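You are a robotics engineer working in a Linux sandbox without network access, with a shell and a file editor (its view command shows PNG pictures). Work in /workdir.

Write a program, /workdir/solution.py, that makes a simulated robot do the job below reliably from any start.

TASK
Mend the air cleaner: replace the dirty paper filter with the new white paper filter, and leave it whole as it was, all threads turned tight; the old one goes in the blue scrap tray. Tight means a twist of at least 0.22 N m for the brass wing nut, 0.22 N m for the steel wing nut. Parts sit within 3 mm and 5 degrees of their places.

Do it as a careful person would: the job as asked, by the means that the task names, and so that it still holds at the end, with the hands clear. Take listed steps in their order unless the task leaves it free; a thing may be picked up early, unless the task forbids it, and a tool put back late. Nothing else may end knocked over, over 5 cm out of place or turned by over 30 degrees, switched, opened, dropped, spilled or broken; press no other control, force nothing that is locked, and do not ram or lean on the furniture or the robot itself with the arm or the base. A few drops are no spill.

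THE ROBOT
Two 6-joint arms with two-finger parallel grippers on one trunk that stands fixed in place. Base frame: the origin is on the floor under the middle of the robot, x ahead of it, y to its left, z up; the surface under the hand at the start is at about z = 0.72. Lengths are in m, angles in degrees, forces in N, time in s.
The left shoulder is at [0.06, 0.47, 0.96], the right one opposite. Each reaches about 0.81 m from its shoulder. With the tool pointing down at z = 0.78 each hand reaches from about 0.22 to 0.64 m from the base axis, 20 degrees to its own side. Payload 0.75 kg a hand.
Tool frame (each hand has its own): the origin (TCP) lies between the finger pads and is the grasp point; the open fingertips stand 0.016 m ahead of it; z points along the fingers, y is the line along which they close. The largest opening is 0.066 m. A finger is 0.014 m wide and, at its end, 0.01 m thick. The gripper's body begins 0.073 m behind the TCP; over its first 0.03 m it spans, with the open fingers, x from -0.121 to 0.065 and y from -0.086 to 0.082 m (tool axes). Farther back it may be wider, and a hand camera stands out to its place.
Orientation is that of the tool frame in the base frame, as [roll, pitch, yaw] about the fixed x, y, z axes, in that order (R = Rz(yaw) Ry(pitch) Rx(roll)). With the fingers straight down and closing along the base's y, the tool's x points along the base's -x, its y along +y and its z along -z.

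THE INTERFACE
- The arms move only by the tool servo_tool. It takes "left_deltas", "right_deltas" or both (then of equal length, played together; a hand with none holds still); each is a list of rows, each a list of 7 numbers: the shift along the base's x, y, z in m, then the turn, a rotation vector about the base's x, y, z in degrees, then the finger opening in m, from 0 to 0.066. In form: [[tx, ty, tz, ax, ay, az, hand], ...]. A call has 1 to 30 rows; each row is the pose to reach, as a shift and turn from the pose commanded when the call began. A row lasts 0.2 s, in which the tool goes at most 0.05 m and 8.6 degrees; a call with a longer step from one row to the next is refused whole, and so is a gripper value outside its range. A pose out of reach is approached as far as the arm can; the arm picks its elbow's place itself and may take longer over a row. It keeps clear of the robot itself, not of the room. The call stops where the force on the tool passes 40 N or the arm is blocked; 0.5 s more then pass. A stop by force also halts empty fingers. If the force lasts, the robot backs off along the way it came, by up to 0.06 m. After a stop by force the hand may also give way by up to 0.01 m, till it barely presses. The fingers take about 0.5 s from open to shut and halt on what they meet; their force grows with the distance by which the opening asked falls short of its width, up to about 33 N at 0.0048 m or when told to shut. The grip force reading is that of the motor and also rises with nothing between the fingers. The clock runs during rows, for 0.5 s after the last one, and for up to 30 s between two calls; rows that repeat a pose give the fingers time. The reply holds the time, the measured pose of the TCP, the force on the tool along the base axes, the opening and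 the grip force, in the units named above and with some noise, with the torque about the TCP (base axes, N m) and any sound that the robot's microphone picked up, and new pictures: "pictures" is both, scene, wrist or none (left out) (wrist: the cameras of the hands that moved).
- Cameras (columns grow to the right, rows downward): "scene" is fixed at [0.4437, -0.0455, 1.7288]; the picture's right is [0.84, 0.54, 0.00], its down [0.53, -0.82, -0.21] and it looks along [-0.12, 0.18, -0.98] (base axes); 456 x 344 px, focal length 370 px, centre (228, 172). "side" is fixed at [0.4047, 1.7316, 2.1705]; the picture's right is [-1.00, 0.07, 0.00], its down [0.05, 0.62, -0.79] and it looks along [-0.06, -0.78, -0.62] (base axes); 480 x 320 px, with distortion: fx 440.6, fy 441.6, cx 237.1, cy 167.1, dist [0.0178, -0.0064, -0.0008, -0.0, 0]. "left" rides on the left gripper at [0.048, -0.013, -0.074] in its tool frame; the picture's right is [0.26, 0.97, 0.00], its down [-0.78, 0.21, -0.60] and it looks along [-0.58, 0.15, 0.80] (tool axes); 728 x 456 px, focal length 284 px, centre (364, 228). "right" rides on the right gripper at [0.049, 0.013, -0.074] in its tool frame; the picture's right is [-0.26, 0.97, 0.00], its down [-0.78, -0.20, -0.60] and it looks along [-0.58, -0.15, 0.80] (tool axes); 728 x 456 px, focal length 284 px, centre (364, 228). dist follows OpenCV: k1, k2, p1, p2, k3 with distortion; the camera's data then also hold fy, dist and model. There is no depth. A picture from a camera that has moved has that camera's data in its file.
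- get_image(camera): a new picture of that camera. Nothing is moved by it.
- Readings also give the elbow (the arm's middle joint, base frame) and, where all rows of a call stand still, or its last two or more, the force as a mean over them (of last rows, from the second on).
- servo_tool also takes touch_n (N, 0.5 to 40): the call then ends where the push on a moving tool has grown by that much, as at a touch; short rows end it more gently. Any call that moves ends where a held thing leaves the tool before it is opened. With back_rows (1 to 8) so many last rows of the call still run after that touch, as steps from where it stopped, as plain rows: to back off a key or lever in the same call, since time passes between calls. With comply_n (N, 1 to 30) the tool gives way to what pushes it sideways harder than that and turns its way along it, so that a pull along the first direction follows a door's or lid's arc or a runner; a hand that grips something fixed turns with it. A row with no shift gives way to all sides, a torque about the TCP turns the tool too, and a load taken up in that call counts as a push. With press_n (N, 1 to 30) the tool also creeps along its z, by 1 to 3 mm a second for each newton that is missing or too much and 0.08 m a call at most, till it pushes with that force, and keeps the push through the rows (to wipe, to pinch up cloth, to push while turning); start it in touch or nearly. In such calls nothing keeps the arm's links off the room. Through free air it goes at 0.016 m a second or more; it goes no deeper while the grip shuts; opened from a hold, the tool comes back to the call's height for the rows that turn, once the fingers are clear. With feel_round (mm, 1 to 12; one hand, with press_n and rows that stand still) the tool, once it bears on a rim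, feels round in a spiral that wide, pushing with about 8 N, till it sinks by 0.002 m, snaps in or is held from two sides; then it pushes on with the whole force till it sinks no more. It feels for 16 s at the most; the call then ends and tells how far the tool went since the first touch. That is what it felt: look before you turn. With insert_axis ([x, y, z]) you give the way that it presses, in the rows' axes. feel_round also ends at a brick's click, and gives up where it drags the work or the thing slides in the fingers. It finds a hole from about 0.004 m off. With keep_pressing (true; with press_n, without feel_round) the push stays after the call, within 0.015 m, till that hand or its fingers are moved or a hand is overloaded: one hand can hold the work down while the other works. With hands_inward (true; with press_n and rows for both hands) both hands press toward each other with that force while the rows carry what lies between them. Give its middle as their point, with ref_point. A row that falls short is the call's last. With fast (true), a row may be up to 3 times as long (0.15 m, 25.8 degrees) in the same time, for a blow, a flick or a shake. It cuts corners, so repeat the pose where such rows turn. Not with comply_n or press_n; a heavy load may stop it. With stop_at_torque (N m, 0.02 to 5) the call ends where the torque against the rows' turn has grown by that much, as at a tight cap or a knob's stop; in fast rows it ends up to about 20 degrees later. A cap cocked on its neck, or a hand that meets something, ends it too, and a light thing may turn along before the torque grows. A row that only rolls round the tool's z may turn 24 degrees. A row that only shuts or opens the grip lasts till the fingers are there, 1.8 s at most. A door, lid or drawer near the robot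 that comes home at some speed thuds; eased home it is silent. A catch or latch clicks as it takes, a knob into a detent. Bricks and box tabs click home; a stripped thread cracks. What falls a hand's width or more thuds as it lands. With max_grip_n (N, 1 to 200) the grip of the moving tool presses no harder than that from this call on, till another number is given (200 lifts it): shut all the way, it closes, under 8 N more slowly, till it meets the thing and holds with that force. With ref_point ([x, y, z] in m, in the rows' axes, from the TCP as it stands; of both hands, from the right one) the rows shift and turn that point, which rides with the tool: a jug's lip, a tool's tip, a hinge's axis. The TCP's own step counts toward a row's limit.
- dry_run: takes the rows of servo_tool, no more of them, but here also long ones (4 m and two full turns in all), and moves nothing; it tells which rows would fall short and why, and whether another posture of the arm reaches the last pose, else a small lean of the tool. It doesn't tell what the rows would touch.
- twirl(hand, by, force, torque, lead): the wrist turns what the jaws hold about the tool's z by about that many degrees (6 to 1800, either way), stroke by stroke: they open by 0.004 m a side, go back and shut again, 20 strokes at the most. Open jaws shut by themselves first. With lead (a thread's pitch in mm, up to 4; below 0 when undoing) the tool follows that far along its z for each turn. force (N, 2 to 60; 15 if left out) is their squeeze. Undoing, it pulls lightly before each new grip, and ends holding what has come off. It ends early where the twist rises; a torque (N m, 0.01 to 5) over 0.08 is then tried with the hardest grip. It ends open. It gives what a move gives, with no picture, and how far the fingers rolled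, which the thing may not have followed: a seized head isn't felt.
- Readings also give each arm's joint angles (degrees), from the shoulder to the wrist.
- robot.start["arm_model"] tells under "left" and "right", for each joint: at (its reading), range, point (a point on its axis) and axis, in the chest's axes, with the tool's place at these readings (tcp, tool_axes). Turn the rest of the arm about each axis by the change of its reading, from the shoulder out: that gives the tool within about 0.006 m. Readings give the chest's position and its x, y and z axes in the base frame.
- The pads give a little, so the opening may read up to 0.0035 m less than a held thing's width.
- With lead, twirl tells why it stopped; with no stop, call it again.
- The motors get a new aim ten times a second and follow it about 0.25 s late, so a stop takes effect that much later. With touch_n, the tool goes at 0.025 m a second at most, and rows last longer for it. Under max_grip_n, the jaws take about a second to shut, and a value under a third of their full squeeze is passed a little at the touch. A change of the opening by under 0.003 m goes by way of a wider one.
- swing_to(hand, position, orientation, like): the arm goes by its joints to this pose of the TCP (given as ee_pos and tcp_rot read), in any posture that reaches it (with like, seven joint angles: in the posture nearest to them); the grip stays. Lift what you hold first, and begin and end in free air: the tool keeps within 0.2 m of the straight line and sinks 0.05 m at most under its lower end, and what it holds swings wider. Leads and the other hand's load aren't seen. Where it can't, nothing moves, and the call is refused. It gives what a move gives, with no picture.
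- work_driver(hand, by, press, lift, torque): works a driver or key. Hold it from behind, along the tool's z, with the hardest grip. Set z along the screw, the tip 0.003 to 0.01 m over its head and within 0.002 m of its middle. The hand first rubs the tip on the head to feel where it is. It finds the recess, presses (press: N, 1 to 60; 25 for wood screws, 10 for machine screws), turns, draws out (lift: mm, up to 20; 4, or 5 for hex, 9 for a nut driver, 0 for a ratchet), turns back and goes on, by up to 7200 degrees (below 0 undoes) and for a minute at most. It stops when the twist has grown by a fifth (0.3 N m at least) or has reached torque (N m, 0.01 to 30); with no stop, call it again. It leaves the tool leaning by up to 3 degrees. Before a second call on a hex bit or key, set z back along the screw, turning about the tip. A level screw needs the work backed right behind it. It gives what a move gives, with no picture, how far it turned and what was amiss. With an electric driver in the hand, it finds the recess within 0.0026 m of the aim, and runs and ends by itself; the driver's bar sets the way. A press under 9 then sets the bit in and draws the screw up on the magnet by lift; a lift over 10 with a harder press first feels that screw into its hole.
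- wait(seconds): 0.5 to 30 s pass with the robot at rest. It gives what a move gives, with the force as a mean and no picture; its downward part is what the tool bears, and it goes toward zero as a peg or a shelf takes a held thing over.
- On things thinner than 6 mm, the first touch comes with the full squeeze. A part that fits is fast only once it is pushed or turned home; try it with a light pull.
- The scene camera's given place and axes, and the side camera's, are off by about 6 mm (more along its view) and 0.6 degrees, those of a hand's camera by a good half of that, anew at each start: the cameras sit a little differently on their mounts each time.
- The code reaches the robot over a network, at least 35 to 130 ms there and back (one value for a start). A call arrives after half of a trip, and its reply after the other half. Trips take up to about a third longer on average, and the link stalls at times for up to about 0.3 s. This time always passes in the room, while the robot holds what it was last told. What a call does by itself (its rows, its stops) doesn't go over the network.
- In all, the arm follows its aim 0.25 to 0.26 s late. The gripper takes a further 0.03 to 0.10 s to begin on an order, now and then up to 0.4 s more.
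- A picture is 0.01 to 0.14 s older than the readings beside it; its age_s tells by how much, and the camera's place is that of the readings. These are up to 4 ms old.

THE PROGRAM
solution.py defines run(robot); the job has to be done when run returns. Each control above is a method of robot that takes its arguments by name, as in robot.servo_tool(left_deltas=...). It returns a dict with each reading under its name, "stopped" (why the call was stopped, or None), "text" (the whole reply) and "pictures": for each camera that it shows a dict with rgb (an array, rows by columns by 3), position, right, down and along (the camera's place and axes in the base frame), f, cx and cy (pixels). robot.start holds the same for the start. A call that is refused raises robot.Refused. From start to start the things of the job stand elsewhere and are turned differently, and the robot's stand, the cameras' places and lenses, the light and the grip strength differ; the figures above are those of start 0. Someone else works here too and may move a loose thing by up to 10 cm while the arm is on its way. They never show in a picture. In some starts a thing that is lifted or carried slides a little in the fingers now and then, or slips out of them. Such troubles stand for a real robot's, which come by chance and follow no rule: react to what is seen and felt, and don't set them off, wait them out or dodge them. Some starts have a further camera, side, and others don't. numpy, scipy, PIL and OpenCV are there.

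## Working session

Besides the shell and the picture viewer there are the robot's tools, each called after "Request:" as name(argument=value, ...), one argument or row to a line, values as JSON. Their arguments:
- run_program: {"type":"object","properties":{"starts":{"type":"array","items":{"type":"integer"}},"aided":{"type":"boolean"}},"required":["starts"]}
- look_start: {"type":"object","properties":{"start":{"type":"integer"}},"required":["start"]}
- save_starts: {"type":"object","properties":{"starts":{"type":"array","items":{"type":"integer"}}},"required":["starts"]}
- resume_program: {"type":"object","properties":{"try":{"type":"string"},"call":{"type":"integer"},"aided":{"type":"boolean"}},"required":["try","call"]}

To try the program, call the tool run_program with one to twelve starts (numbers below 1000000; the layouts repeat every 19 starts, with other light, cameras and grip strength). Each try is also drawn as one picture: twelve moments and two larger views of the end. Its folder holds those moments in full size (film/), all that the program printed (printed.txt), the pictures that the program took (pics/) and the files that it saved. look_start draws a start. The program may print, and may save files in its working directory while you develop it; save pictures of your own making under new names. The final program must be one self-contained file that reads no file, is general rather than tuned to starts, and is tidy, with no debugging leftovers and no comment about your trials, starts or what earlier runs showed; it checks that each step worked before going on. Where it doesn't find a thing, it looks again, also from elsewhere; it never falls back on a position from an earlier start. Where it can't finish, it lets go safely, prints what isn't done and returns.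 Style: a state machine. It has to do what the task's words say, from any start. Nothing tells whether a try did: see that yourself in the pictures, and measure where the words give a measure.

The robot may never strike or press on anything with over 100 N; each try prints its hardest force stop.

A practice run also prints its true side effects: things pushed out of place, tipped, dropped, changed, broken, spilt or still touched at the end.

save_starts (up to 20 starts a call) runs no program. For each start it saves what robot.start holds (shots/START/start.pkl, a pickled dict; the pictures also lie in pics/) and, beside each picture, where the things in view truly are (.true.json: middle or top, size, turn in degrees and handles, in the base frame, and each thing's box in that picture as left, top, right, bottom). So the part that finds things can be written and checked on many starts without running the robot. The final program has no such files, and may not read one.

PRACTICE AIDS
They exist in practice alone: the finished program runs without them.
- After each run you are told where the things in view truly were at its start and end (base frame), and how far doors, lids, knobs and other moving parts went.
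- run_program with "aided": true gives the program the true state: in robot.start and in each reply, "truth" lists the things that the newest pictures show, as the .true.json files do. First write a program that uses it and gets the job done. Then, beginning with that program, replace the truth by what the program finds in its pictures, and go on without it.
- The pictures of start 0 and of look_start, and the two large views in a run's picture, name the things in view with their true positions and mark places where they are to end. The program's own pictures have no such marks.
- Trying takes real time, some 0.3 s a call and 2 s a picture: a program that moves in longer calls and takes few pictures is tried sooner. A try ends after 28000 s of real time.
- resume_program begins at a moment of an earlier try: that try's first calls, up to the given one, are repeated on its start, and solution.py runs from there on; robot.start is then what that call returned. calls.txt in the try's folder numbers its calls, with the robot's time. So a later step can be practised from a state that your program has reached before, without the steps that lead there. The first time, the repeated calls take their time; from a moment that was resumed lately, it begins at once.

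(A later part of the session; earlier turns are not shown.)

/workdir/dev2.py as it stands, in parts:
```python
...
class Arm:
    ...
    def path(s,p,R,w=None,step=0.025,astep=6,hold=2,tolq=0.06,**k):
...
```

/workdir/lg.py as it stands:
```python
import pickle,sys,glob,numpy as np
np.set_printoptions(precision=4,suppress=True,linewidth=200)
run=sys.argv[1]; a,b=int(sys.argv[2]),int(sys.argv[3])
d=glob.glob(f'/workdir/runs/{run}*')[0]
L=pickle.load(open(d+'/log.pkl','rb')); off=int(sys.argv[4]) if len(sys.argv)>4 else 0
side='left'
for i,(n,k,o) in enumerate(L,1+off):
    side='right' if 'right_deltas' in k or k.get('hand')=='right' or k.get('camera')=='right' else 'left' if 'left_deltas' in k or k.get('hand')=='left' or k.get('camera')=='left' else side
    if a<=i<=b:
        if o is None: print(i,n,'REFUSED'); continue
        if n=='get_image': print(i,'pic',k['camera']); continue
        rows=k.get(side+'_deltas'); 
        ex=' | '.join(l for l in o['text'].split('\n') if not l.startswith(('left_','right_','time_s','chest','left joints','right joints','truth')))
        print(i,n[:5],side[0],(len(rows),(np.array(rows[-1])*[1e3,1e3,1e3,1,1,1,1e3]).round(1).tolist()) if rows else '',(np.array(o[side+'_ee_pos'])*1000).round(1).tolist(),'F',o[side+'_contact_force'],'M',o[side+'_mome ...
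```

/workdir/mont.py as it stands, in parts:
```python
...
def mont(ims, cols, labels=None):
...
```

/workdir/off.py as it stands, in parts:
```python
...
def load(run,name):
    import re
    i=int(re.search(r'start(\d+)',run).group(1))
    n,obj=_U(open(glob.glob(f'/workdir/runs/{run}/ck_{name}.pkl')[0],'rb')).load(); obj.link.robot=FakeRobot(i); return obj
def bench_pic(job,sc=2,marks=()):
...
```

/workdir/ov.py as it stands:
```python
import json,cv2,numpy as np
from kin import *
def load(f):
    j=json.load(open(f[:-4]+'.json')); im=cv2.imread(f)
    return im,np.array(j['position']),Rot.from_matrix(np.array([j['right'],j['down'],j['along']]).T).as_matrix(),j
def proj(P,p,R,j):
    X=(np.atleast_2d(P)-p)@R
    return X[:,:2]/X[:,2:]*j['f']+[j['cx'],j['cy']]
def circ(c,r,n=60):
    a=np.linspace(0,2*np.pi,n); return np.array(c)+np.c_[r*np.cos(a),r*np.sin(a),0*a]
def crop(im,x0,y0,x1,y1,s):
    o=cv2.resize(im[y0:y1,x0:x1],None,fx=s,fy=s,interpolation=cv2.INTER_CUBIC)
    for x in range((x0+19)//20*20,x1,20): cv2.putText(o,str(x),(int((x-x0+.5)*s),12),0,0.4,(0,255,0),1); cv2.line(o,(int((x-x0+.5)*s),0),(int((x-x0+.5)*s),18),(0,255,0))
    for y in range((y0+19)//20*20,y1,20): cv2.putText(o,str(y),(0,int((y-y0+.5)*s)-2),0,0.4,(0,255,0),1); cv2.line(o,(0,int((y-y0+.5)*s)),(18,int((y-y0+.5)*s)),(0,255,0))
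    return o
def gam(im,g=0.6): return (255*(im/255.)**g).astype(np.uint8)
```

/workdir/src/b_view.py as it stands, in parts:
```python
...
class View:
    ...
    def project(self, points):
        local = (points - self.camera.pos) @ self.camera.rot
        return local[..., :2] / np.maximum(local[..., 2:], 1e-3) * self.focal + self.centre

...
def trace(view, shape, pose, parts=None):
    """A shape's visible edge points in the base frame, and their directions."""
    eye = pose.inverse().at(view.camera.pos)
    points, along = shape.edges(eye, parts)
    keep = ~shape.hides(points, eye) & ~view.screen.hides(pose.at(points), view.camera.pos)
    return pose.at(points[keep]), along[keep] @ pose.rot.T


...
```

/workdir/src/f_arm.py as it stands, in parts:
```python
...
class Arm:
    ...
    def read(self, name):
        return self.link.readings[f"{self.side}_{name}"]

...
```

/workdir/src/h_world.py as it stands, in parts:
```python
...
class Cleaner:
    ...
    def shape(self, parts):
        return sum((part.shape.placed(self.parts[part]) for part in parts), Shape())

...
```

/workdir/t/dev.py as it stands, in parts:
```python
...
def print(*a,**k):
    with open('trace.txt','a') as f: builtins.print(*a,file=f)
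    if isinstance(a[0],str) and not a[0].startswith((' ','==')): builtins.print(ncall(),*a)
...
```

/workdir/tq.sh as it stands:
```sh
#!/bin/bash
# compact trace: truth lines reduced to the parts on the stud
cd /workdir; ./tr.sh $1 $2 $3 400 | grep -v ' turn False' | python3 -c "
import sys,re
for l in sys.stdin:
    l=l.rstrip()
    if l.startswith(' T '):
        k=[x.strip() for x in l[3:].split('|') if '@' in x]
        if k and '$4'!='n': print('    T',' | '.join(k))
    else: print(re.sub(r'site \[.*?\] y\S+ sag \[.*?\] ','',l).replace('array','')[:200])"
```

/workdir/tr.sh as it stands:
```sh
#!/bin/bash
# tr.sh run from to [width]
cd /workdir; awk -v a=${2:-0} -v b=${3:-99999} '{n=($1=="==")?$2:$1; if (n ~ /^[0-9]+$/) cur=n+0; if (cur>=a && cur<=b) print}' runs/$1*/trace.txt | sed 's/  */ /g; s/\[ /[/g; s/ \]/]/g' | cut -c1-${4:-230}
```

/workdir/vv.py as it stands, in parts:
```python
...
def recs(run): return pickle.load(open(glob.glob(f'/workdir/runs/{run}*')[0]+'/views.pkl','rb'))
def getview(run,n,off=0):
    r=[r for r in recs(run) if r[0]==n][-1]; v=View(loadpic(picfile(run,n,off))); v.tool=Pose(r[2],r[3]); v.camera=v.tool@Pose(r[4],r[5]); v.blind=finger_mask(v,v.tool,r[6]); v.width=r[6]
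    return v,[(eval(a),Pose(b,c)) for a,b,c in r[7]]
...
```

```bash
cd /workdir; ./tr.sh 030_start36 560 604 260 | head -40; python3 vv.py 030_start36 $(python3 - <<'E'
import pickle
V=pickle.load(open('/workdir/runs/030_start36/views.pkl','rb'))
ns=sorted({v[0] for v in V if 585<=v[0]<=623}); print(','.join(map(str,ns[-8:])))
E
) 2 - 1
```

```text
 565 slide True off [1.6 -0. 0.5] F [1.7, 1.7, 3.4] h 80.5
 569 slide False off [0.4 1.1 6.7] F [-0.1, -1.7, 9.7] h 69.7
 571 grip (0.066,) w 0.066 f 0.0
== 572 CHECK foam sleeve sim 975 real 1707
 573 inspect ok site [409.3 -7.5 718.3] y-99.7 sag [-2.4 -0.8 0.] new f[0.7 -0.6 65.5] brass[0. 0.1 126.] foam [-1.2 -1.8 69.6] 0.86 0.79 n0.95 b0.81 f1.0
 T steel [524 -103] z0 t0 y-147.0 | brass@[0 0] z126 t0 y-11.0 | cover [552 -223] z0 t0 | foam@[-1 2] z70 t0 | dirty [403 -199] z4 t0 | white@[0 0] z66 t0 | base [0.408, -0.001] y60.0
 573 bears foam sleeve True f1.0
== 573 CHOOSE foam sleeve sim 975 real 1715
 plan right lean 20 take -179 [0.554 -0.2284 0.72] leave -152 None
== 573 PICK_UP cover sim 975 real 1715
 575 bench (array([550.6, -226.6, 720.]), 0) 0.9 T cover [552 -223] z0 t0 | base [0.408, -0.001] y60.0
 577 bench (array([551. , -228.3, 719.7]), 0) 0.9 T cover [552 -223] z0 t0 | base [0.408, -0.001] y60.0
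 579 bench (array([550.9, -228.8, 719.2]), 0) 0.89 T cover [552 -223] z0 t0 | base [0.408, -0.001] y60.0
 580 trim 1 rounds left [2.2 0.1 0.1]
 582 slide True off [0.4 -0.5 -0.8] F [2.0, 2.0, 3.9]
 583 trim 1 rounds left [1.4 0.5 0.3]
 584 grip (0, 200.0) w 0.0388 f 32.9
 587 hold [-32.6 0.5 101.1] ax [19.5 -0.2] w 0.0388 H0.92/1 T cover [551 -223] z27 t0 | base [0.408, -0.001] y60.0
== 587 PUT_ON cover sim 997 real 1744
 589 inspect ok site [408.9 -3.3 717.1] y-96.3 sag [-2.9 -0.6 0.] new f[-1.1 -0.8 61.4] brass[0. 0.1 126.] foam [-1.7 -1.1 67.5] HELD [95.3 62.4 206.2] tilt [-0.3 -0.2] hold [-32.6 0.4 101.] H0.99/1 0.88 0.85 n0.94 b0.0! f0.84
 T steel [524 -103] z0 t0 y-147.0 | brass@[0 0] z126 t0 y-11.0 | cover [461 -101] z204 t0 | foam@[-1 2] z70 t0 | white@[0 0] z66 t0 | base [0.408, -0.001] y60.0
 591 inspect None site [408.9 -3.3 717.1] y-96.3 sag [-2.9 -0.6 0.] new f[-1.1 -0.8 61.4] brass[0. 0.1 126.] foam [-1.7 -1.1 67.5] HELD [0.7 -1. 206.5] tilt [-0.1 0.] hold [-32.6 0.5 101.1] H0.96/1 0.0 0.0 0.0 0.0 0.0 0.0 0.0 0.0 0.0
 T steel [524 -103] z0 t0 y-147.0 | cover@[0 2] z205 t0 | dirty [403 -199] z4 t0 | white@[0 0] z66 t0 | base [0.408, -0.001] y60.0
 597 slide True off [-0.6 -0.1 -1.6] F [11.8, 16.0, 2.0] h 153.4
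 598 inspect ok site [409.4 -0.6 718.] y-89.5 sag [-3. -0.4 0.] new f[-1.1 -0.8 61.4] brass[0. 0.1 126.] foam [-1.7 -1.1 67.5] HELD [3.3 -1.3 152.4] tilt [-0.3 0.1] hold [-32.6 0.4 101.1] H0.95/1 0.5 0.67 0.38 0.67 n0.0! b0.0! f0.0!
 T steel [524 -103] z0 t0 y-147.0 | cover@[0 3] z152 t0 | dirty [403 -199] z4 t0 | white@[0 0] z66 t0 | base [0.408, -0.001] y60.0
 603 slide True off [-0.6 -0.6 -4.7] F [2.6, 1.7, 3.9] h 120.3
 604 inspect ok site [409.5 2. 718.8] y-90.3 sag [-4.2 1.7 0.] new f[-1.1 -0.8 61.4] brass[0. 0.1 126.] foam [-1.7 -1.1 67.5] HELD [8.3 -1.5 119.6] tilt [-2.8 0.4] hold [-32.6 0.5 101.1] H0.94/1 0.33 0.42 0.33 .. 14 .. 0.54 0.62 n0.0! b0.0! f0.0!
 T steel [524 -103] z0 t0 y-147.0 | cover@[0 5] z119 t0 | foam@[-1 2] z70 t0 | dirty [403 -199] z4 t0 | white@[0 0] z66 t0 | base [0.408, -0.001] y60.0
```

View /workdir/tmp/a.png

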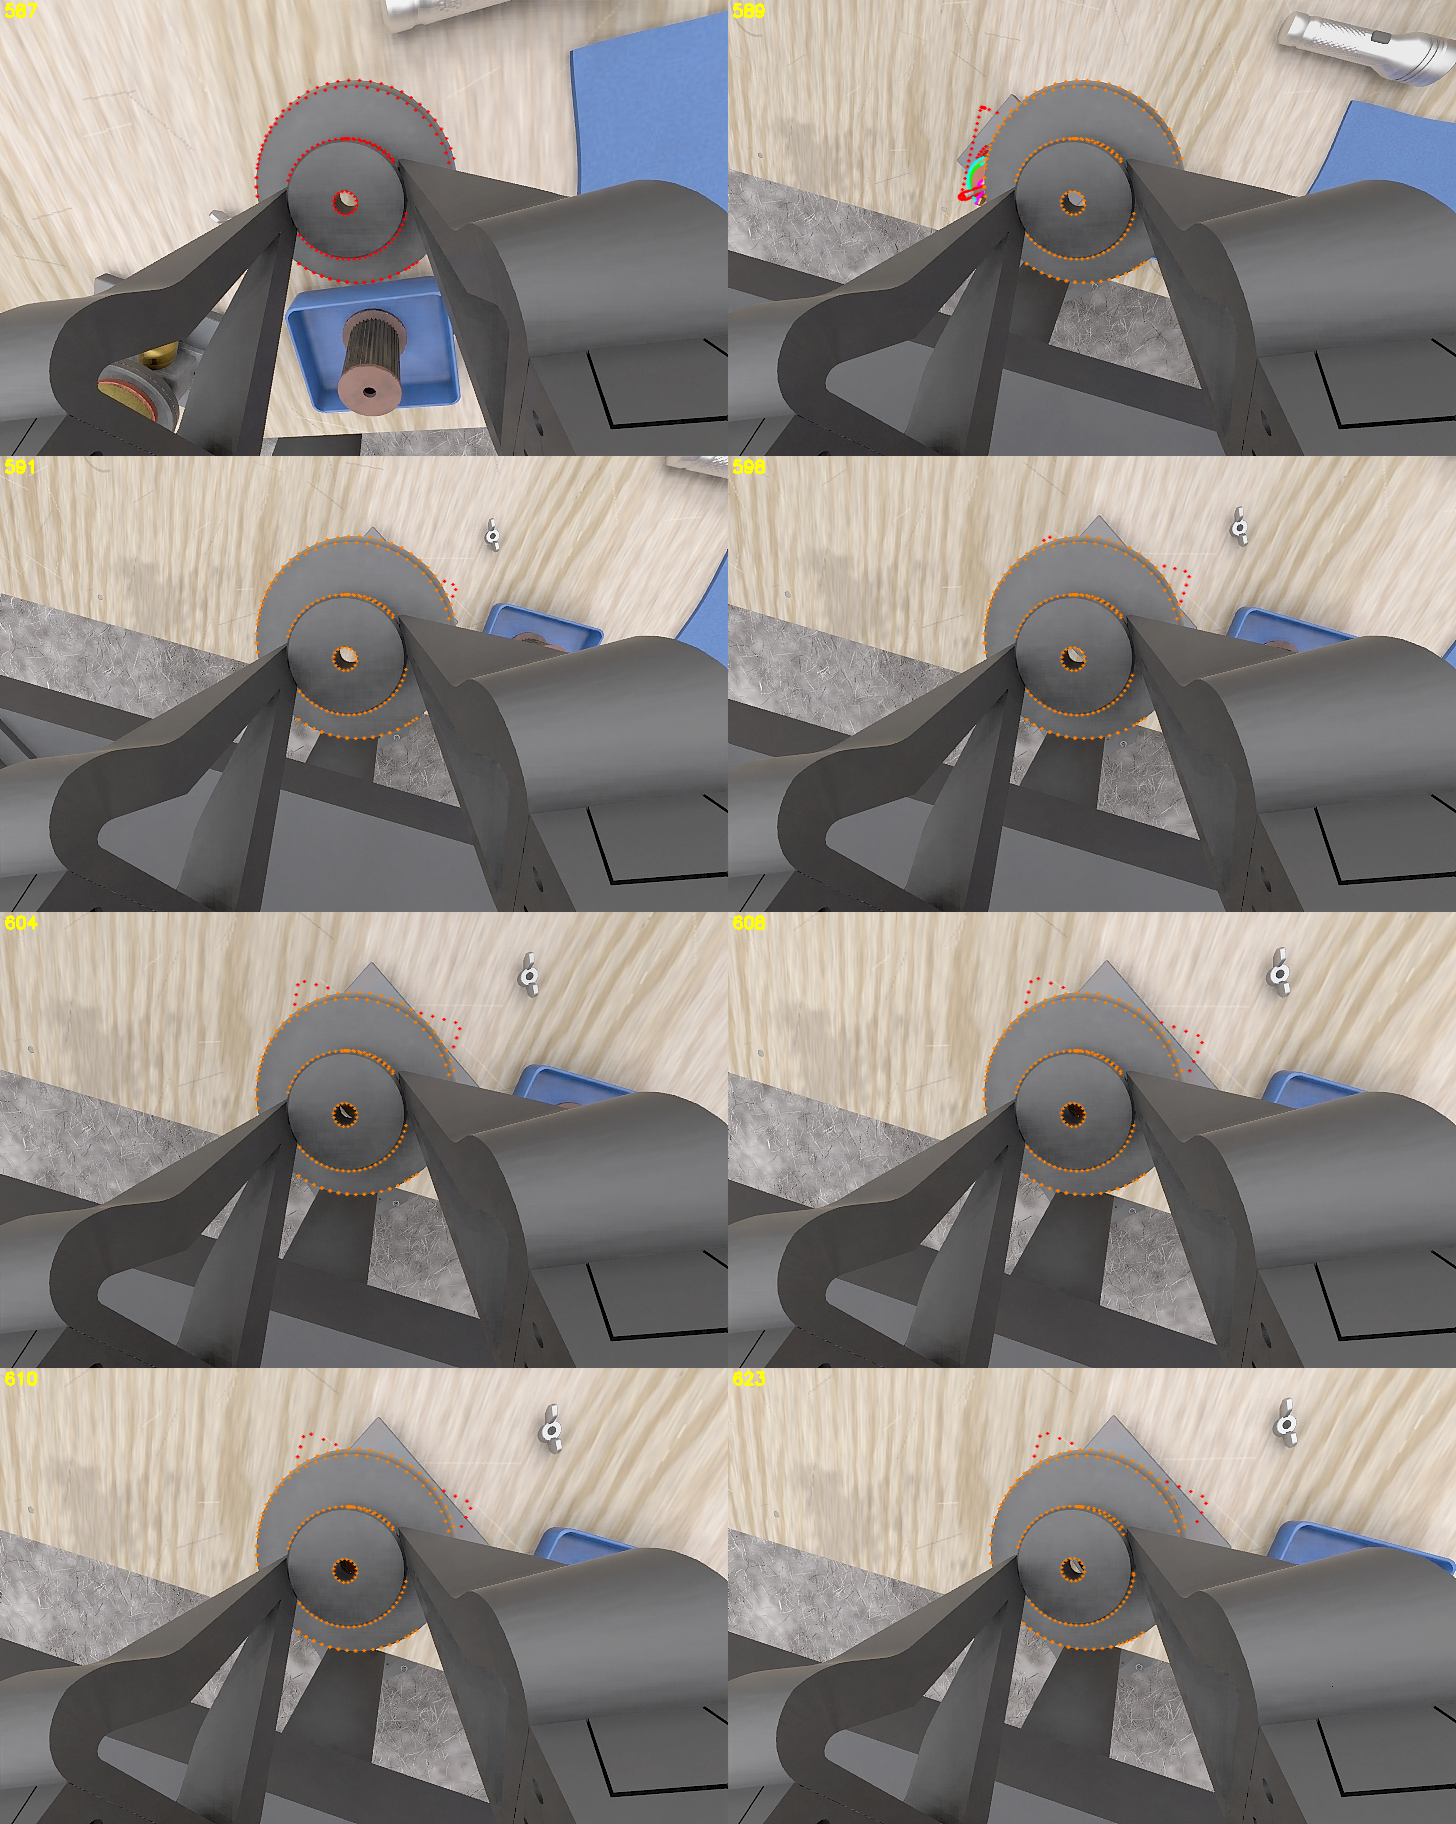

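```bash
cd /workdir; for r in 030_start36 030_start33 030_start25 030_start28 030_start32; do echo $r; python3 - <<E
import re
last=None;cur=None;st=None
for l in open('/workdir/runs/$r/trace.txt'):
    m=re.match(r'\s*(==)?\s*(\d+) (\S+)',l)
    if m: cur=m.group(2); st=m.group(3) if m.group(1) else st
    m=re.search(r'base (\[.*?\]) y(\S+)',l)
    if m and m.groups()!=last: last=m.groups(); print('  ',cur,st,last)
E
done
```

```text
030_start36
   5 SURVEY ('[0.405, 0.0]', '-90.0')
   69 SURVEY ('[0.406, 0.0]', '-90.0')
   106 LIFT_OFF ('[0.408, -0.002]', '59.0')
   293 LIFT_OFF ('[0.408, -0.001]', '60.0')
   821 PUT_ON ('[0.408, 0.0]', '60.0')
030_start33
   5 SURVEY ('[0.455, -0.05]', '-90.0')
   550 SURVEY ('[0.453, -0.049]', '-92.0')
030_start25
   5 SURVEY ('[0.405, -0.05]', '-90.0')
030_start28
   5 SURVEY ('[0.405, 0.15]', '-90.0')
   486 CHECK ('[0.406, 0.15]', '-90.0')
030_start32
   5 SURVEY ('[0.428, -0.067]', '-45.0')
```

```bash
cd /workdir; ./tr.sh 030_start36 20 110 200 | grep -v "^ T " | cut -c1-190; python3 lg.py 030_start36 82 104 | cut -c1-220
```

```text
 27 trim 8 rounds left [0.9 0.2 0.3]
 28 grip (0, 200.0) w 0.0135 f 33.1
== 29 UNSCREW steel wing nut sim 61 real 122
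 30 turn False roll -89.3 tw -0.04 w 0.0136 at [0.6 2.4 187.8] F [10.3, -14.1, 7.8]
 32 turn False roll -89.2 tw -0.04 w 0.014 at [0.4 1.8 185.4] F [7.9, -10.5, 3.8]
 34 turn False roll -89.3 tw -0.07 w 0.0131 at [0.4 1.5 186.1] F [1.6, -2.2, -0.5]
 36 turn False roll -89.3 tw -0.04 w 0.0131 at [-0.7 0.9 187.4] F [-8.0, 12.0, -5.8]
 38 turn False roll -89.5 tw -0.03 w 0.013 at [-0.5 0.9 189.2] F [-7.4, 11.3, -1.5]
 40 turn False roll -89.3 tw -0.08 w 0.0131 at [-0.2 1.4 187.6] F [-12.2, 17.0, -7.8]
 42 turn False roll -89.3 tw -0.04 w 0.013 at [0.2 1.4 191.3] F [-14.5, 18.4, -5.6]
 44 turn False roll -89.2 tw -0.05 w 0.013 at [0.6 1.7 194.] F [-1.3, 2.4, -0.9]
 46 turn False roll -89.1 tw -0.01 w 0.013 at [0. 1.4 193.9] F [5.1, -6.9, 3.1]
 48 turn False roll -89.6 tw -0.09 w 0.013 at [0.2 1.4 189.6] F [-2.1, 2.8, -0.2]
 50 turn False roll -89.1 tw -0.05 w 0.0129 at [-0.1 1.5 191.5] F [-7.5, 8.3, -0.6]
 52 turn False roll -89.4 tw 0.00 w 0.0129 at [0.3 1.7 191.8] F [5.9, -7.2, -1.2]
 54 turn False roll -89.3 tw -0.03 w 0.0129 at [0.5 1.5 194.5] F [13.1, -18.3, 7.5]
 56 turn False roll -89.4 tw 0.00 w 0.0129 at [0.5 1.8 196.7] F [1.5, -1.2, 2.1]
 58 turn False roll -89.4 tw 0.01 w 0.0129 at [0.4 1.4 194.4] F [0.0, 0.0, 1.7]
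 60 grip (0.046,) w 0.0463 f 0.1
 61 trim 1 rounds left [5.5 0.1 2.3]
UNSCREW: the steel wing nut has slipped out of the fingers
== 61 RECOVER steel wing nut sim 158 real 319
 63 grip (0.046,) w 0.0463 f 0.0
== 64 SURVEY steel wing nut sim 162 real 323
 69 inspect ok site [407.3 -4.6 720.2] y-90.7 sag [-3.1 0.3 0.] cover[-0. -0.1 66.2] steel[-1.2 0.9 172.5] 0.85 0.91 c0.91 s0.96
 69 bears steel wing nut True s0.95
== 69 CHOOSE steel wing nut sim 169 real 335
 plan right lean -4 take 53 None leave 53 [0.52 -0.11 0.72]
== 69 GRASP steel wing nut sim 169 real 335
 71 inspect ok site [406.4 -3.2 721.] y-90.2 sag [-2.9 -0.2 0.] cover[-0.1 0.1 66.3] steel[-0. 0.3 173.4] 0.9 1.0 c0.94 s0.87
 73 inspect ok site [406.8 -3.3 721.] y-90.3 sag [-2.9 -0.2 0.] cover[-0. 0.1 66.3] steel[-0. 0.3 173.5] 0.94 1.0 c0.92 s0.87
 75 inspect ok site [407. -3.4 720.6] y-90.7 sag [-2.9 -0.3 0.] cover[-0.2 -0.3 66.4] steel[0. 0.2 173.8] 0.93 1.0 c0.89 s0.93
 77 trim 2 rounds left [2. 0. 0.7]
 78 slide True off [-1.1 -0. -3.2] F [13.3, 18.4, 2.0]
 88 trim 10 rounds left [0.8 0.6 0.7]
 89 grip (0, 200.0) w 0.0137 f 33.1
== 90 UNSCREW steel wing nut sim 202 real 387
 91 turn False roll -89.6 tw -0.04 w 0.0136 at [-3.2 0.9 195.3] F [-11.5, -12.9, -4.5]
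 93 turn False roll -89.6 tw -0.03 w 0.0138 at [-1.7 -0.6 194.1] F [9.6, 12.7, 7.5]
 95 turn False roll -89.8 tw -0.03 w 0.0138 at [-0.8 -0.7 193.9] F [0.9, 2.3, 2.2]
 97 turn False roll -83.1 tw -1.65 w 0.0237 at [2.8 -2.2 195.6] F [0.8, 1.2, 1.4]
 99 turn False roll -89.5 tw 0.06 w 0.0128 at [3.5 -4.6 196.9] F [4.2, 3.2, 3.7]
 101 turn False roll -89.4 tw -0.02 w 0.0127 at [0.3 -1.8 195.4] F [5.1, 7.3, 7.2]
 103 turn False roll -89.1 tw -0.01 w 0.0127 at [0.2 -1.9 196.1] F [-5.3, -6.1, -0.2]
 105 turn False roll 0.7 tw -0.02 w 0.0127 at [0.2 -2.3 196.] F [-0.4, -0.7, 1.8]
== 105 LIFT_OFF steel wing nut sim 247 real 480
 106 inspect ok site [409.3 -3.2 720.4] y-94.3 sag [-3. -0.8 0.] cover[-0.8 0.5 66.5] HELD [0.3 -0.5 174.7] tilt [-0. -0.7] hold [-1. -0. 21.6] H0.86/1 0.76 0.76 0.76 0.7 c0.95
 109 slide True off [0.4 1. 1.4] F [-14.6, -19.3, -5.4] h 194.4
 110 hold [-0.7 0.1 21.1] ax [-4.5 1.3] w 0.0127 H0.9/1 T steel@[1 2] z193 t2 y-151.0 | base [0.408, -0.002] y59.0
== 110 SET_DOWN steel wing nut sim 251 real 493
82 servo r (2, [-0.0, -0.0, -0.0, -0.0, 0.0, 0.0, 46.0]) [406.4, -4.2, 910.4] F [-1.5, -3.0, -5.6] M -0.03 w 0.0461 0.0 t 193.5 
83 servo r (2, [0.0, 0.0, 1.3, 0.1, -0.1, 0.0, 46.0]) [407.2, -4.1, 911.1] F [16.5, 20.9, 2.0] M 0.05 w 0.0461 0.0 t 194.5 
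84 servo r (2, [-0.6, 0.5, 1.2, 0.2, 0.1, 0.0, 46.0]) [407.2, -3.3, 912.6] F [16.0, 19.7, 2.1] M 0.03 w 0.0461 0.1 t 195.5 
85 servo r (2, [-1.0, -1.3, -0.2, -0.4, 0.3, 0.0, 46.0]) [405.5, -3.9, 916.5] F [12.1, 15.6, 1.2] M -0.05 w 0.0461 0.0 t 196.4 
86 servo r (2, [0.9, -0.2, -28.4, -1.9, 1.2, -0.0, 46.0]) [406.3, -3.6, 906.2] F [-14.4, -18.0, -3.2] M -0.03 w 0.0461 0.0 t 197.4 
87 servo r (2, [0.9, 1.2, 28.1, 2.2, -1.7, 0.0, 46.0]) [406.4, -4.1, 907.6] F [0.7, -0.4, -6.6] M -0.01 w 0.0461 0.0 t 198.6 
88 servo r (2, [0.0, 0.0, 1.2, 0.1, -0.1, 0.0, 46.0]) [407.6, -3.6, 913.6] F [15.5, 19.8, 2.0] M 0.01 w 0.0461 0.0 t 199.6 
89 servo r (2, [0.0, 0.0, 0.0, 0.0, 0.0, 0.0, 0.0]) [407.5, -3.6, 914.1] F [6.4, 7.9, -0.2] M -0.02 w 0.0137 33.1 t 200.9 
90 servo r (1, [0.0, 0.2, -10.6, -0.8, 0.5, 0.1, 0.0]) [407.3, -3.2, 914.5] F [-6.5, -8.6, 0.6] M 0.02 w 0.0136 33.2 t 201.9 
91 servo r (11, [0.0, 0.0, 0.0, -2.3, -12.6, 108.0, 0.0]) [403.8, -2.5, 915.9] F [-11.5, -12.9, -4.5] M -0.04 w 0.0136 33.2 t 204.7 
92 servo r (13, [-1.1, 0.3, -0.6, 3.8, 20.8, -178.8, 0.0]) [406.2, -4.1, 914.0] F [-6.7, -8.7, 0.8] M -0.02 w 0.0139 32.8 t 208.3 
93 servo r (9, [0.0, 0.0, 0.0, -3.8, -20.8, 178.8, 0.0]) [405.3, -4.0, 914.7] F [9.6, 12.7, 7.5] M -0.03 w 0.0138 33.6 t 210.8 
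94 servo r (13, [-0.3, -0.2, 0.6, 3.8, 20.8, -178.8, 0.0]) [405.5, -3.6, 914.2] F [4.8, 7.4, 2.9] M 0.0 w 0.0139 32.9 t 214.5 
95 servo r (9, [0.0, 0.0, 0.0, -3.8, -20.8, 178.8, 0.0]) [406.2, -4.1, 914.5] F [0.9, 2.3, 2.2] M -0.03 w 0.0138 32.9 t 217.1 
96 servo r (13, [0.0, -0.2, 1.0, 3.8, 20.8, -178.8, 0.0]) [405.6, -4.1, 916.5] F [-3.2, -4.2, 0.2] M -0.03 w 0.013 33.3 t 220.9 
97 servo r (9, [0.0, 0.0, 0.0, -3.8, -20.8, 178.8, 0.0]) [409.8, -5.6, 916.2] F [0.8, 1.2, 1.4] M -1.65 w 0.0237 33.2 t 223.3 
98 servo r (13, [1.1, -0.6, 0.1, 3.8, 20.8, -178.8, 0.0]) [404.8, -2.2, 916.7] F [-5.8, -5.4, -0.2] M -0.06 w 0.0134 32.1 t 226.9 
99 servo r (9, [0.0, 0.0, 0.0, -3.8, -20.8, 178.6, 0.0]) [410.5, -8.0, 917.5] F [4.2, 3.2, 3.7] M 0.05 w 0.0128 33.2 t 229.3 
100 servo r (13, [1.0, -1.1, -0.8, 3.8, 20.8, -178.8, 0.0]) [407.7, -5.4, 916.0] F [-3.7, -5.1, -0.2] M 0.02 w 0.0128 33.1 t 233.0 
101 servo r (9, [0.0, 0.0, 0.0, -3.8, -20.8, 178.6, 0.0]) [407.3, -5.2, 916.0] F [5.1, 7.3, 7.2] M -0.01 w 0.0127 33.4 t 235.3 
102 servo r (13, [-0.3, 0.1, 0.2, 3.8, 20.8, -178.8, 0.0]) [408.0, -5.5, 916.8] F [0.2, 0.1, 1.9] M -0.01 w 0.0127 32.8 t 239.1 
103 servo r (9, [0.0, 0.0, 0.0, -3.8, -20.8, 178.8, 0.0]) [407.2, -5.3, 916.7] F [-5.3, -6.1, -0.2] M 0.0 w 0.0127 33.4 t 241.5 
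104 servo r (13, [-0.2, 0.0, -0.2, 3.8, 20.8, -178.8, 0.0]) [407.3, -5.2, 916.4] F [-3.3, -3.5, 0.5] M -0.02 w 0.0128 33.1 t 245.2 
```

```bash
cd /workdir; for r in 030_start33 029_start0 029_start1 028_start0 028_start5; do echo $r; a=$(grep "^== .* PUT_ON cover" runs/$r/trace.txt | head -1 | cut -d' ' -f2); b=$(grep "^== .* CHECK cover" runs/$r/trace.txt | head -1 | cut -d' ' -f2); [ -n "$a" ] && ./tr.sh $r $a $b 400 | python3 -c "
import sys,re
for l in sys.stdin:
    l=l.rstrip()
    if l.startswith(' T '):
        print('      T',[x.strip() for x in l[3:].split('|') if 'cover' in x])
    else: print(re.sub(r'new f\[.*?HELD','HELD',l).replace('array','')[:200])"; done
```

```text
030_start33
 665 hold [-33.6 0.1 101.4] ax [19.5 -0.] w 0.0377 H0.92/1 T cover [598 -287] z29 t1 | base [0.453, -0.049] y-92.0
== 665 PUT_ON cover sim 1096 real 1979
 667 inspect ok site [447.9 -52.2 721.5] y-89.4 sag [-1.7 1. 0.] HELD [101.9 42.1 205.] tilt [-0.1 0.6] hold [-33.6 0.1 101.4] H0.9/1 0.96 0.94 n0.78 b1.0 f0.92!
      T ['cover [494 -152] z206 t0']
 669 inspect None site [447.9 -52.2 721.5] y-89.4 sag [-1.7 1. 0.] HELD [-0.7 0.8 204.3] tilt [-0.4 0.4] hold [-33.5 0.1 101.4] H0.92/1 0.0 0.0 0.0 0.0 0.0 0.0 0.0 0.0 0.0
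      T ['cover@[-1 -1] z207 t0']
 676 slide True off [0.3 -0.5 -0.6] F [1.0, 2.2, 4.1] h 154.4
 677 inspect None site [447.9 -52.2 721.5] y-89.4 sag [-1.7 1. 0.] HELD [0.9 -0.1 154.3] tilt [-0.2 0.2] hold [-33.6 0.1 101.5] H0.88/1 0.0 0.0 0.0 0.0 0.0 0.0 0.0 0.0 0.0
      T ['cover@[-3 -1] z157 t0']
 682 slide True off [0.1 -0.8 -0.2] F [1.9, 1.6, 3.2] h 124.8
 683 inspect ok site [449.2 -52.3 721.8] y-90.0 sag [-1.6 1. 0.] HELD [0.9 -1.6 124.6] tilt [-0.1 0.2] hold [-33.5 0.2 101.5] H0.85/1 1.0 1.0 n0.0! b0.0! f0.0!
      T ['cover@[-3 -1] z127 t0']
 686 slide True off [-0.5 -1.1 0.2] F [1.5, 2.4, 3.4] h 104.2
 687 inspect ok site [450.2 -52.6 719.6] y-90.6 sag [-1.6 1. 0.] HELD [1. -1.6 106.4] tilt [-0.1 0.] hold [-33.5 0.2 101.5] H0.86/1 1.0 1.0 n0.0! b0.0! f0.0!
      T ['cover@[-2 -1] z106 t0']
 689 inspect ok site [450.5 -53.1 718.6] y-90.5 sag [-1.6 0.9 0.] HELD [-0.3 -0.9 102.2] tilt [-0. 0.] hold [-33.5 0.2 101.6] H0.86/1 1.0 1.0 n0.0! b0.0! f0.0!
      T ['cover@[-2 0] z101 t0']
 693 trim 4 rounds left [2.7 0.5 0.1]
 694 dip F [-1.8, -3.7, 3.4] h 91.7 at [0.1 0.4 176.7]
 696 slide True off [0.8 -0.6 2.9] F [3.3, 3.0, 3.6] h 79.0
 700 slide False off [1.2 0.2 7.5] F [4.7, 4.2, 10.4] h 66.6
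 702 grip (0.066,) w 0.0663 f 0.1
== 703 CHECK cover sim 1137 real 2065
029_start0
 588 hold [-34.2 -0.4 101.1] ax [19.8 0.2] w 0.0392 H0.89/1 T cover [550 114] z25 t1 | base [0.406, 0.05] y-90.0
== 588 PUT_ON cover sim 999 real 1911
 590 inspect ok site [405.8 45.8 717.4] y-92.5 sag [-2.2 0.1 0.] HELD [27.6 -108. 209.5] tilt [-0.4 0.4] hold [-34.2 -0. 100.9] H0.95/1 0.92 0.98 n0.92 b0.83 f0.92
      T ['cover [297 23] z209 t1']
 592 inspect None site [405.8 45.8 717.4] y-92.5 sag [-2.2 0.1 0.] HELD [-1. -1. 203.3] tilt [-0. 0.] hold [-34.3 -0.2 101.1] H0.94/1 0.0 0.0 0.0 0.0 0.0 0.0 0.0 0.0 0.0
      T ['cover@[-1 -3] z203 t0']
 598 slide True off [0.6 -0.3 -0.7] F [1.8, -1.0, 4.5] h 154.3
 599 inspect None site [405.8 45.8 717.4] y-92.5 sag [-2.2 0.1 0.] HELD [0. 0.6 154.3] tilt [0.1 -0.] hold [-34.3 -0.1 101.1] H0.95/1 0.0 0.0 0.0 0.0 0.0 0.0 0.0 0.0 0.0
      T ['cover@[1 -4] z154 t0']
 604 slide True off [0.2 0.3 -2.1] F [1.6, -1.4, 3.9] h 122.9
 605 inspect ok site [405. 48.4 716.5] y-92.5 sag [-2.3 -0.2 0.] HELD [2.3 1.3 123.7] tilt [-0. -0.1] hold [-34.3 -0.3 101.1] H0.94/1 1.0 1.0 n0.0! b0.0! f0.0!
      T ['cover@[1 -4] z122 t0']
 609 slide True off [-0.3 -0.4 -1.] F [1.0, -2.2, 3.3] h 103.0
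 610 inspect ok site [404.9 48.2 716.6] y-92.6 sag [-2.3 -0.2 0.] HELD [0.1 -0.1 103.] tilt [0. -0.] hold [-34.2 -0.3 101.1] H0.92/1 1.0 1.0 n0.0! b0.0! f0.0!
      T ['cover@[-1 -2] z102 t0']
 612 inspect ok site [404.9 48.3 716.6] y-92.7 sag [-2.3 -0.2 0.] HELD [0.8 -0.2 99.6] tilt [-0. -0.] hold [-34.2 -0.2 101.1] H0.92/1 1.0 1.0 n0.0! b0.0! f0.0!
      T ['cover@[-1 -2] z98 t0']
 614 trim 2 rounds left [1.2 0.1 0.2]
 615 dip F [-4.0, 5.3, 6.0] h 92.8 at [0.2 0.8 177.8]
 617 slide True off [0.6 1. -1.4] F [0.3, -0.6, 3.5] h 74.6
 620 slide False off [0.9 0.6 8.4] F [0.8, -0.3, 11.2] h 67.4
 622 grip (0.066,) w 0.0661 f 0.2
== 623 CHECK cover sim 1038 real 2003
029_start1
 557 hold [-34.6 0.3 103.1] ax [19.5 -0.2] w 0.0382 H0.88/1 T cover [444 280] z27 t0 | base [0.255, 0.15] y-90.0
== 557 PUT_ON cover sim 950 real 1860
 559 inspect ok site [261.5 164.4 716.1] y-89.3 sag [2. -3.5 0.] HELD [20. -114. 206.5] tilt [-0.1 0.6] hold [-34.4 0.4 102.8] H0.93/1 0.92 1.0 n0.82 b0.81 f0.9
      T ['cover [142 130] z205 t1']
 561 inspect ok site [258.6 160.5 716.5] y-89.6 sag [2.5 -3.3 0.] HELD [-4.8 2.1 204.2] tilt [0.5 0.1] hold [-34.4 0.8 103.1] H0.95/1 1.0 1.0 n0.0! b0.0! f0.0!
      T ['cover@[3 5] z203 t0']
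 568 slide True off [-0.5 -1. 1.4] F [1.7, -0.6, 5.6] h 156.4
 569 inspect ok site [258.7 160.2 716.6] y-89.6 sag [2.5 -3.3 0.] HELD [0.6 -0.8 156.3] tilt [0.1 0.2] hold [-34.6 0.9 103.] H0.94/1 1.0 1.0 n0.0! b0.0! f0.0!
      T ['cover@[0 0] z155 t0']
 574 slide True off [-0.5 -1.1 -0.2] F [1.2, -0.7, 4.1] h 124.8
 575 inspect ok site [258.6 159.7 716.7] y-89.6 sag [2.5 -3.2 0.] HELD [1.6 -0.1 124.7] tilt [-0.5 -0.2] hold [-34.4 0.7 103.1] H0.94/1 1.0 1.0 n0.0! b0.0! f0.0!
      T ['cover@[1 -1] z123 t1']
 578 slide True off [-0.6 -0.9 1.3] F [-0.5, -0.6, 4.0] h 105.3
 579 inspect ok site [258.5 159.5 717.5] y-89.5 sag [2.6 -3.2 0.] HELD [1. -0.3 104.5] tilt [-0.1 -0.1] hold [-34.4 0.8 103.1] H0.92/1 1.0 1.0 n0.0! b0.0! f0.0!
      T ['cover@[0 0] z104 t1']
 581 inspect ok site [258.4 159.8 717.7] y-89.5 sag [2.6 -3.3 0.] HELD [0.5 -0.3 100.6] tilt [-0. -0.] hold [-34.4 0.8 103.1] H0.93/1 1.0 1.0 n0.0! b0.0! f0.0!
      T ['cover@[0 0] z100 t1']
 587 trim 6 rounds left [2.3 0.5 0.1]
 588 dip F [-0.3, 0.2, 2.9] h 88.9 at [1.2 -0.6 173.9]
 590 slide True off [-1.3 -0.9 1.2] F [2.2, -0.5, 3.6] h 77.3
 594 slide False off [-0.1 -1.6 6.8] F [1.2, -1.5, 11.0] h 65.9
 596 grip (0.066,) w 0.0662 f 0.1
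== 597 CHECK cover sim 993 real 1958
 558 grip (0.066,) w 0.0656 f 0.0
== 559 SURVEY foam sleeve sim 1004 real 1978
 564 inspect ok site [450.4 -47.9 719.6] y-88.1 sag [-2.8 1. 0.] new f[0.2 0.9 64.9] brass[0.1 0. 125.9] 0.93 0.95 n0.92 b0.88
      T ['cover [598 -287] z0 t0']
 569 inspect ok site [449.4 -57. 719.4] y-88.2 sag [-1.6 1.7 0.] new f[0.7 0.8 65.1] brass[-0.1 0. 125.8] 0.85 0.85 n0.88 b0.84
      T ['cover [598 -287] z0 t0']
 571 seek steel wing nut [541.4 -162.1 720.] 0.94
 571 seek cover [601.4 -281.2 720.] 0.94
 571 seek foam sleeve [368.7 86.6 720.] 0.78
== 571 CHOOSE foam sleeve sim 1025 real 2012
 plan right lean 20 take -144 [0.3687 0.0866 0.72] leave -158 None
== 571 PICK_UP foam sleeve sim 1025 real 2013
 576 bench (([371.4, 83.9, 718.4]), 0) 0.9 T foam [370 90] z0 t0 | base [0.456, -0.05] y-90.0
 578 bench (([371.9, 84. , 718.9]), 0) 0.95 T foam [370 90] z0 t0 | base [0.456, -0.05] y-90.0
 580 bench (([371.3, 84.7, 718.8]), 0) 0.97 T foam [370 90] z0 t0 | base [0.456, -0.05] y-90.0
 582 trim 2 rounds left [0.4 0.3 0.9]
 585 slide True off [2.2 6.2 0.7] F [0.9, 2.4, 3.7]
 595 trim 10 rounds left [0.3 0.4 0.6]
 596 grip (0, 14) w 0.0563 f 12.6
028_start0
028_start5
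```

```bash
cd /workdir; ls runs/030_start32/pics | head -12; python3 - <<'E'
exec(open('/workdir/vv.py').read().split("if __name__")[0])
fs=[f for f in sorted(glob.glob('runs/030_start32/pics/*.png')) if not os.path.basename(f).startswith('000')][:5]
ims=[cv2.imread(f) for f in fs]
job=load('030_start32','12_CHOOSE')
ims.append(bench_pic(job,2))
ims=[cv2.copyMakeBorder(i,0,max(0,456-i.shape[0]),0,max(0,728-i.shape[1]),0) for i in ims]
cv2.imwrite('tmp/a.png',mont(ims,2,[os.path.basename(f) for f in fs]+['map']))
E
```

```text
000_left.json
000_left.png
000_right.json
000_right.png
000_scene.json
000_scene.png
000_side.json
000_side.png
003_scene.json
003_scene.png
006_right.json
006_right.png
```

View /workdir/tmp/a.png

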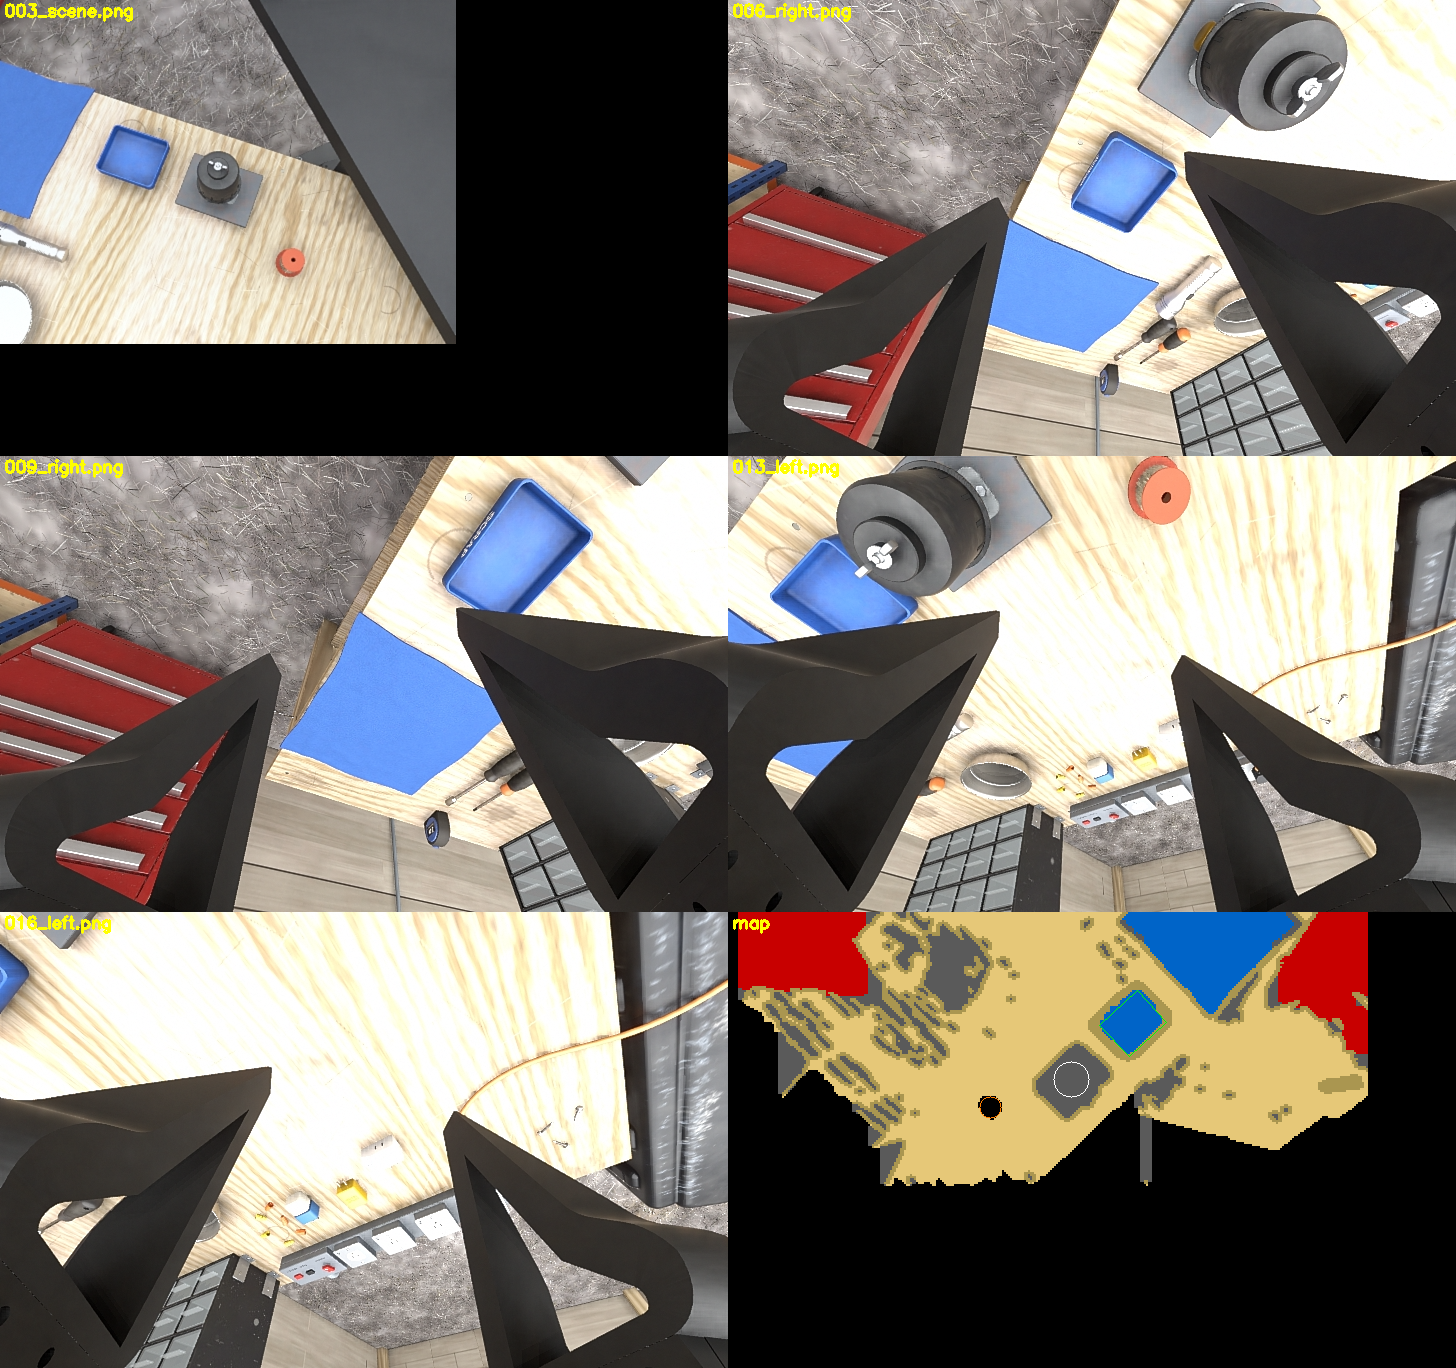

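```bash
cd /workdir; ./tq.sh 030_start32 66 100 n | head -20; python3 - <<'E'
exec(open('/workdir/vv.py').read().split("if __name__")[0])
ims=[];lab=[]
for run in ['030_start32','030_start33','030_start25','030_start28','030_start36','029_start0','029_start1','029_start14']:
    for r in recs(run):
        if r[7][0][0] in('STEEL_NUT','BRASS_NUT') and r[7][0][1][2]<0.73 and len(r[7])==1 and (run,r[7][0][0]) not in lab:
            v,it=getview(run,r[0]); u=v.project(it[0][1].pos).astype(int)
            im=cv2.copyMakeBorder(v.rgb[:,:,::-1],100,100,100,100,0)[u[1]:u[1]+200,u[0]:u[0]+200]
            ims.append(cv2.resize(im,None,fx=1.4,fy=1.4)); lab.append((run,r[7][0][0]))
cv2.imwrite('tmp/a.png',mont(ims,5,[a[4:] for a,b in lab]))
E
```

```text
 66 hold [-1.3 -0.2 19.3] ax [-0.3 0.8] w 0.0129 H0.85/1 T steel [305 32] z52 t1 y101.0 | base [0.428, -0.067] y-45.0
 70 slide True off [0.7 0.3 0.7] F [-3.4, -6.5, 3.1] h 12.3
 76 slide False off [0.3 1. 19.7] F [-8.0, -15.9, 10.2] h -0.7
 78 grip (0.046,) w 0.0457 f 0.0
 80 bench (([309.6, 27.1, 718.3]), -78) 0.86 T steel [306 34] z0 t0 y101.0 | base [0.428, -0.067] y-45.0
== 80 CHOOSE steel wing nut sim 197 real 427
 plan right lean 20 take -158 None leave 153 [0.475 -0.485 0.72]
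== 80 GRASP cover sim 197 real 428
 83 inspect ok cover[-0. 0.2 66.4] 0.88 0.88 c0.88
 85 inspect ok cover[-0.1 0.2 66.3] 0.91 1.0 c0.9
 87 inspect ok cover[-0.1 0.2 66.2] 0.92 0.98 c0.91
 87 trim 0 rounds left [0. 0.2 0.3]
 90 slide True off [0.4 0.2 0.1] F [1.5, 2.6, 4.6]
 90 trim 0 rounds left [0. 0.2 0.4]
 91 grip (0, 200.0) w 0.0379 f 33.4
== 92 LIFT_OFF cover sim 219 real 469
 93 inspect ok dirty[0. 0. 66.] brass[0. 0. 126.] foam [0. 0. 70.] HELD [-0.3 0.3 65.5] tilt [0.3 0.] hold [-34.9 -0.7 101.6] H0.91/1 0.98 0.98 d0.0! b0.0! f0.0!
```

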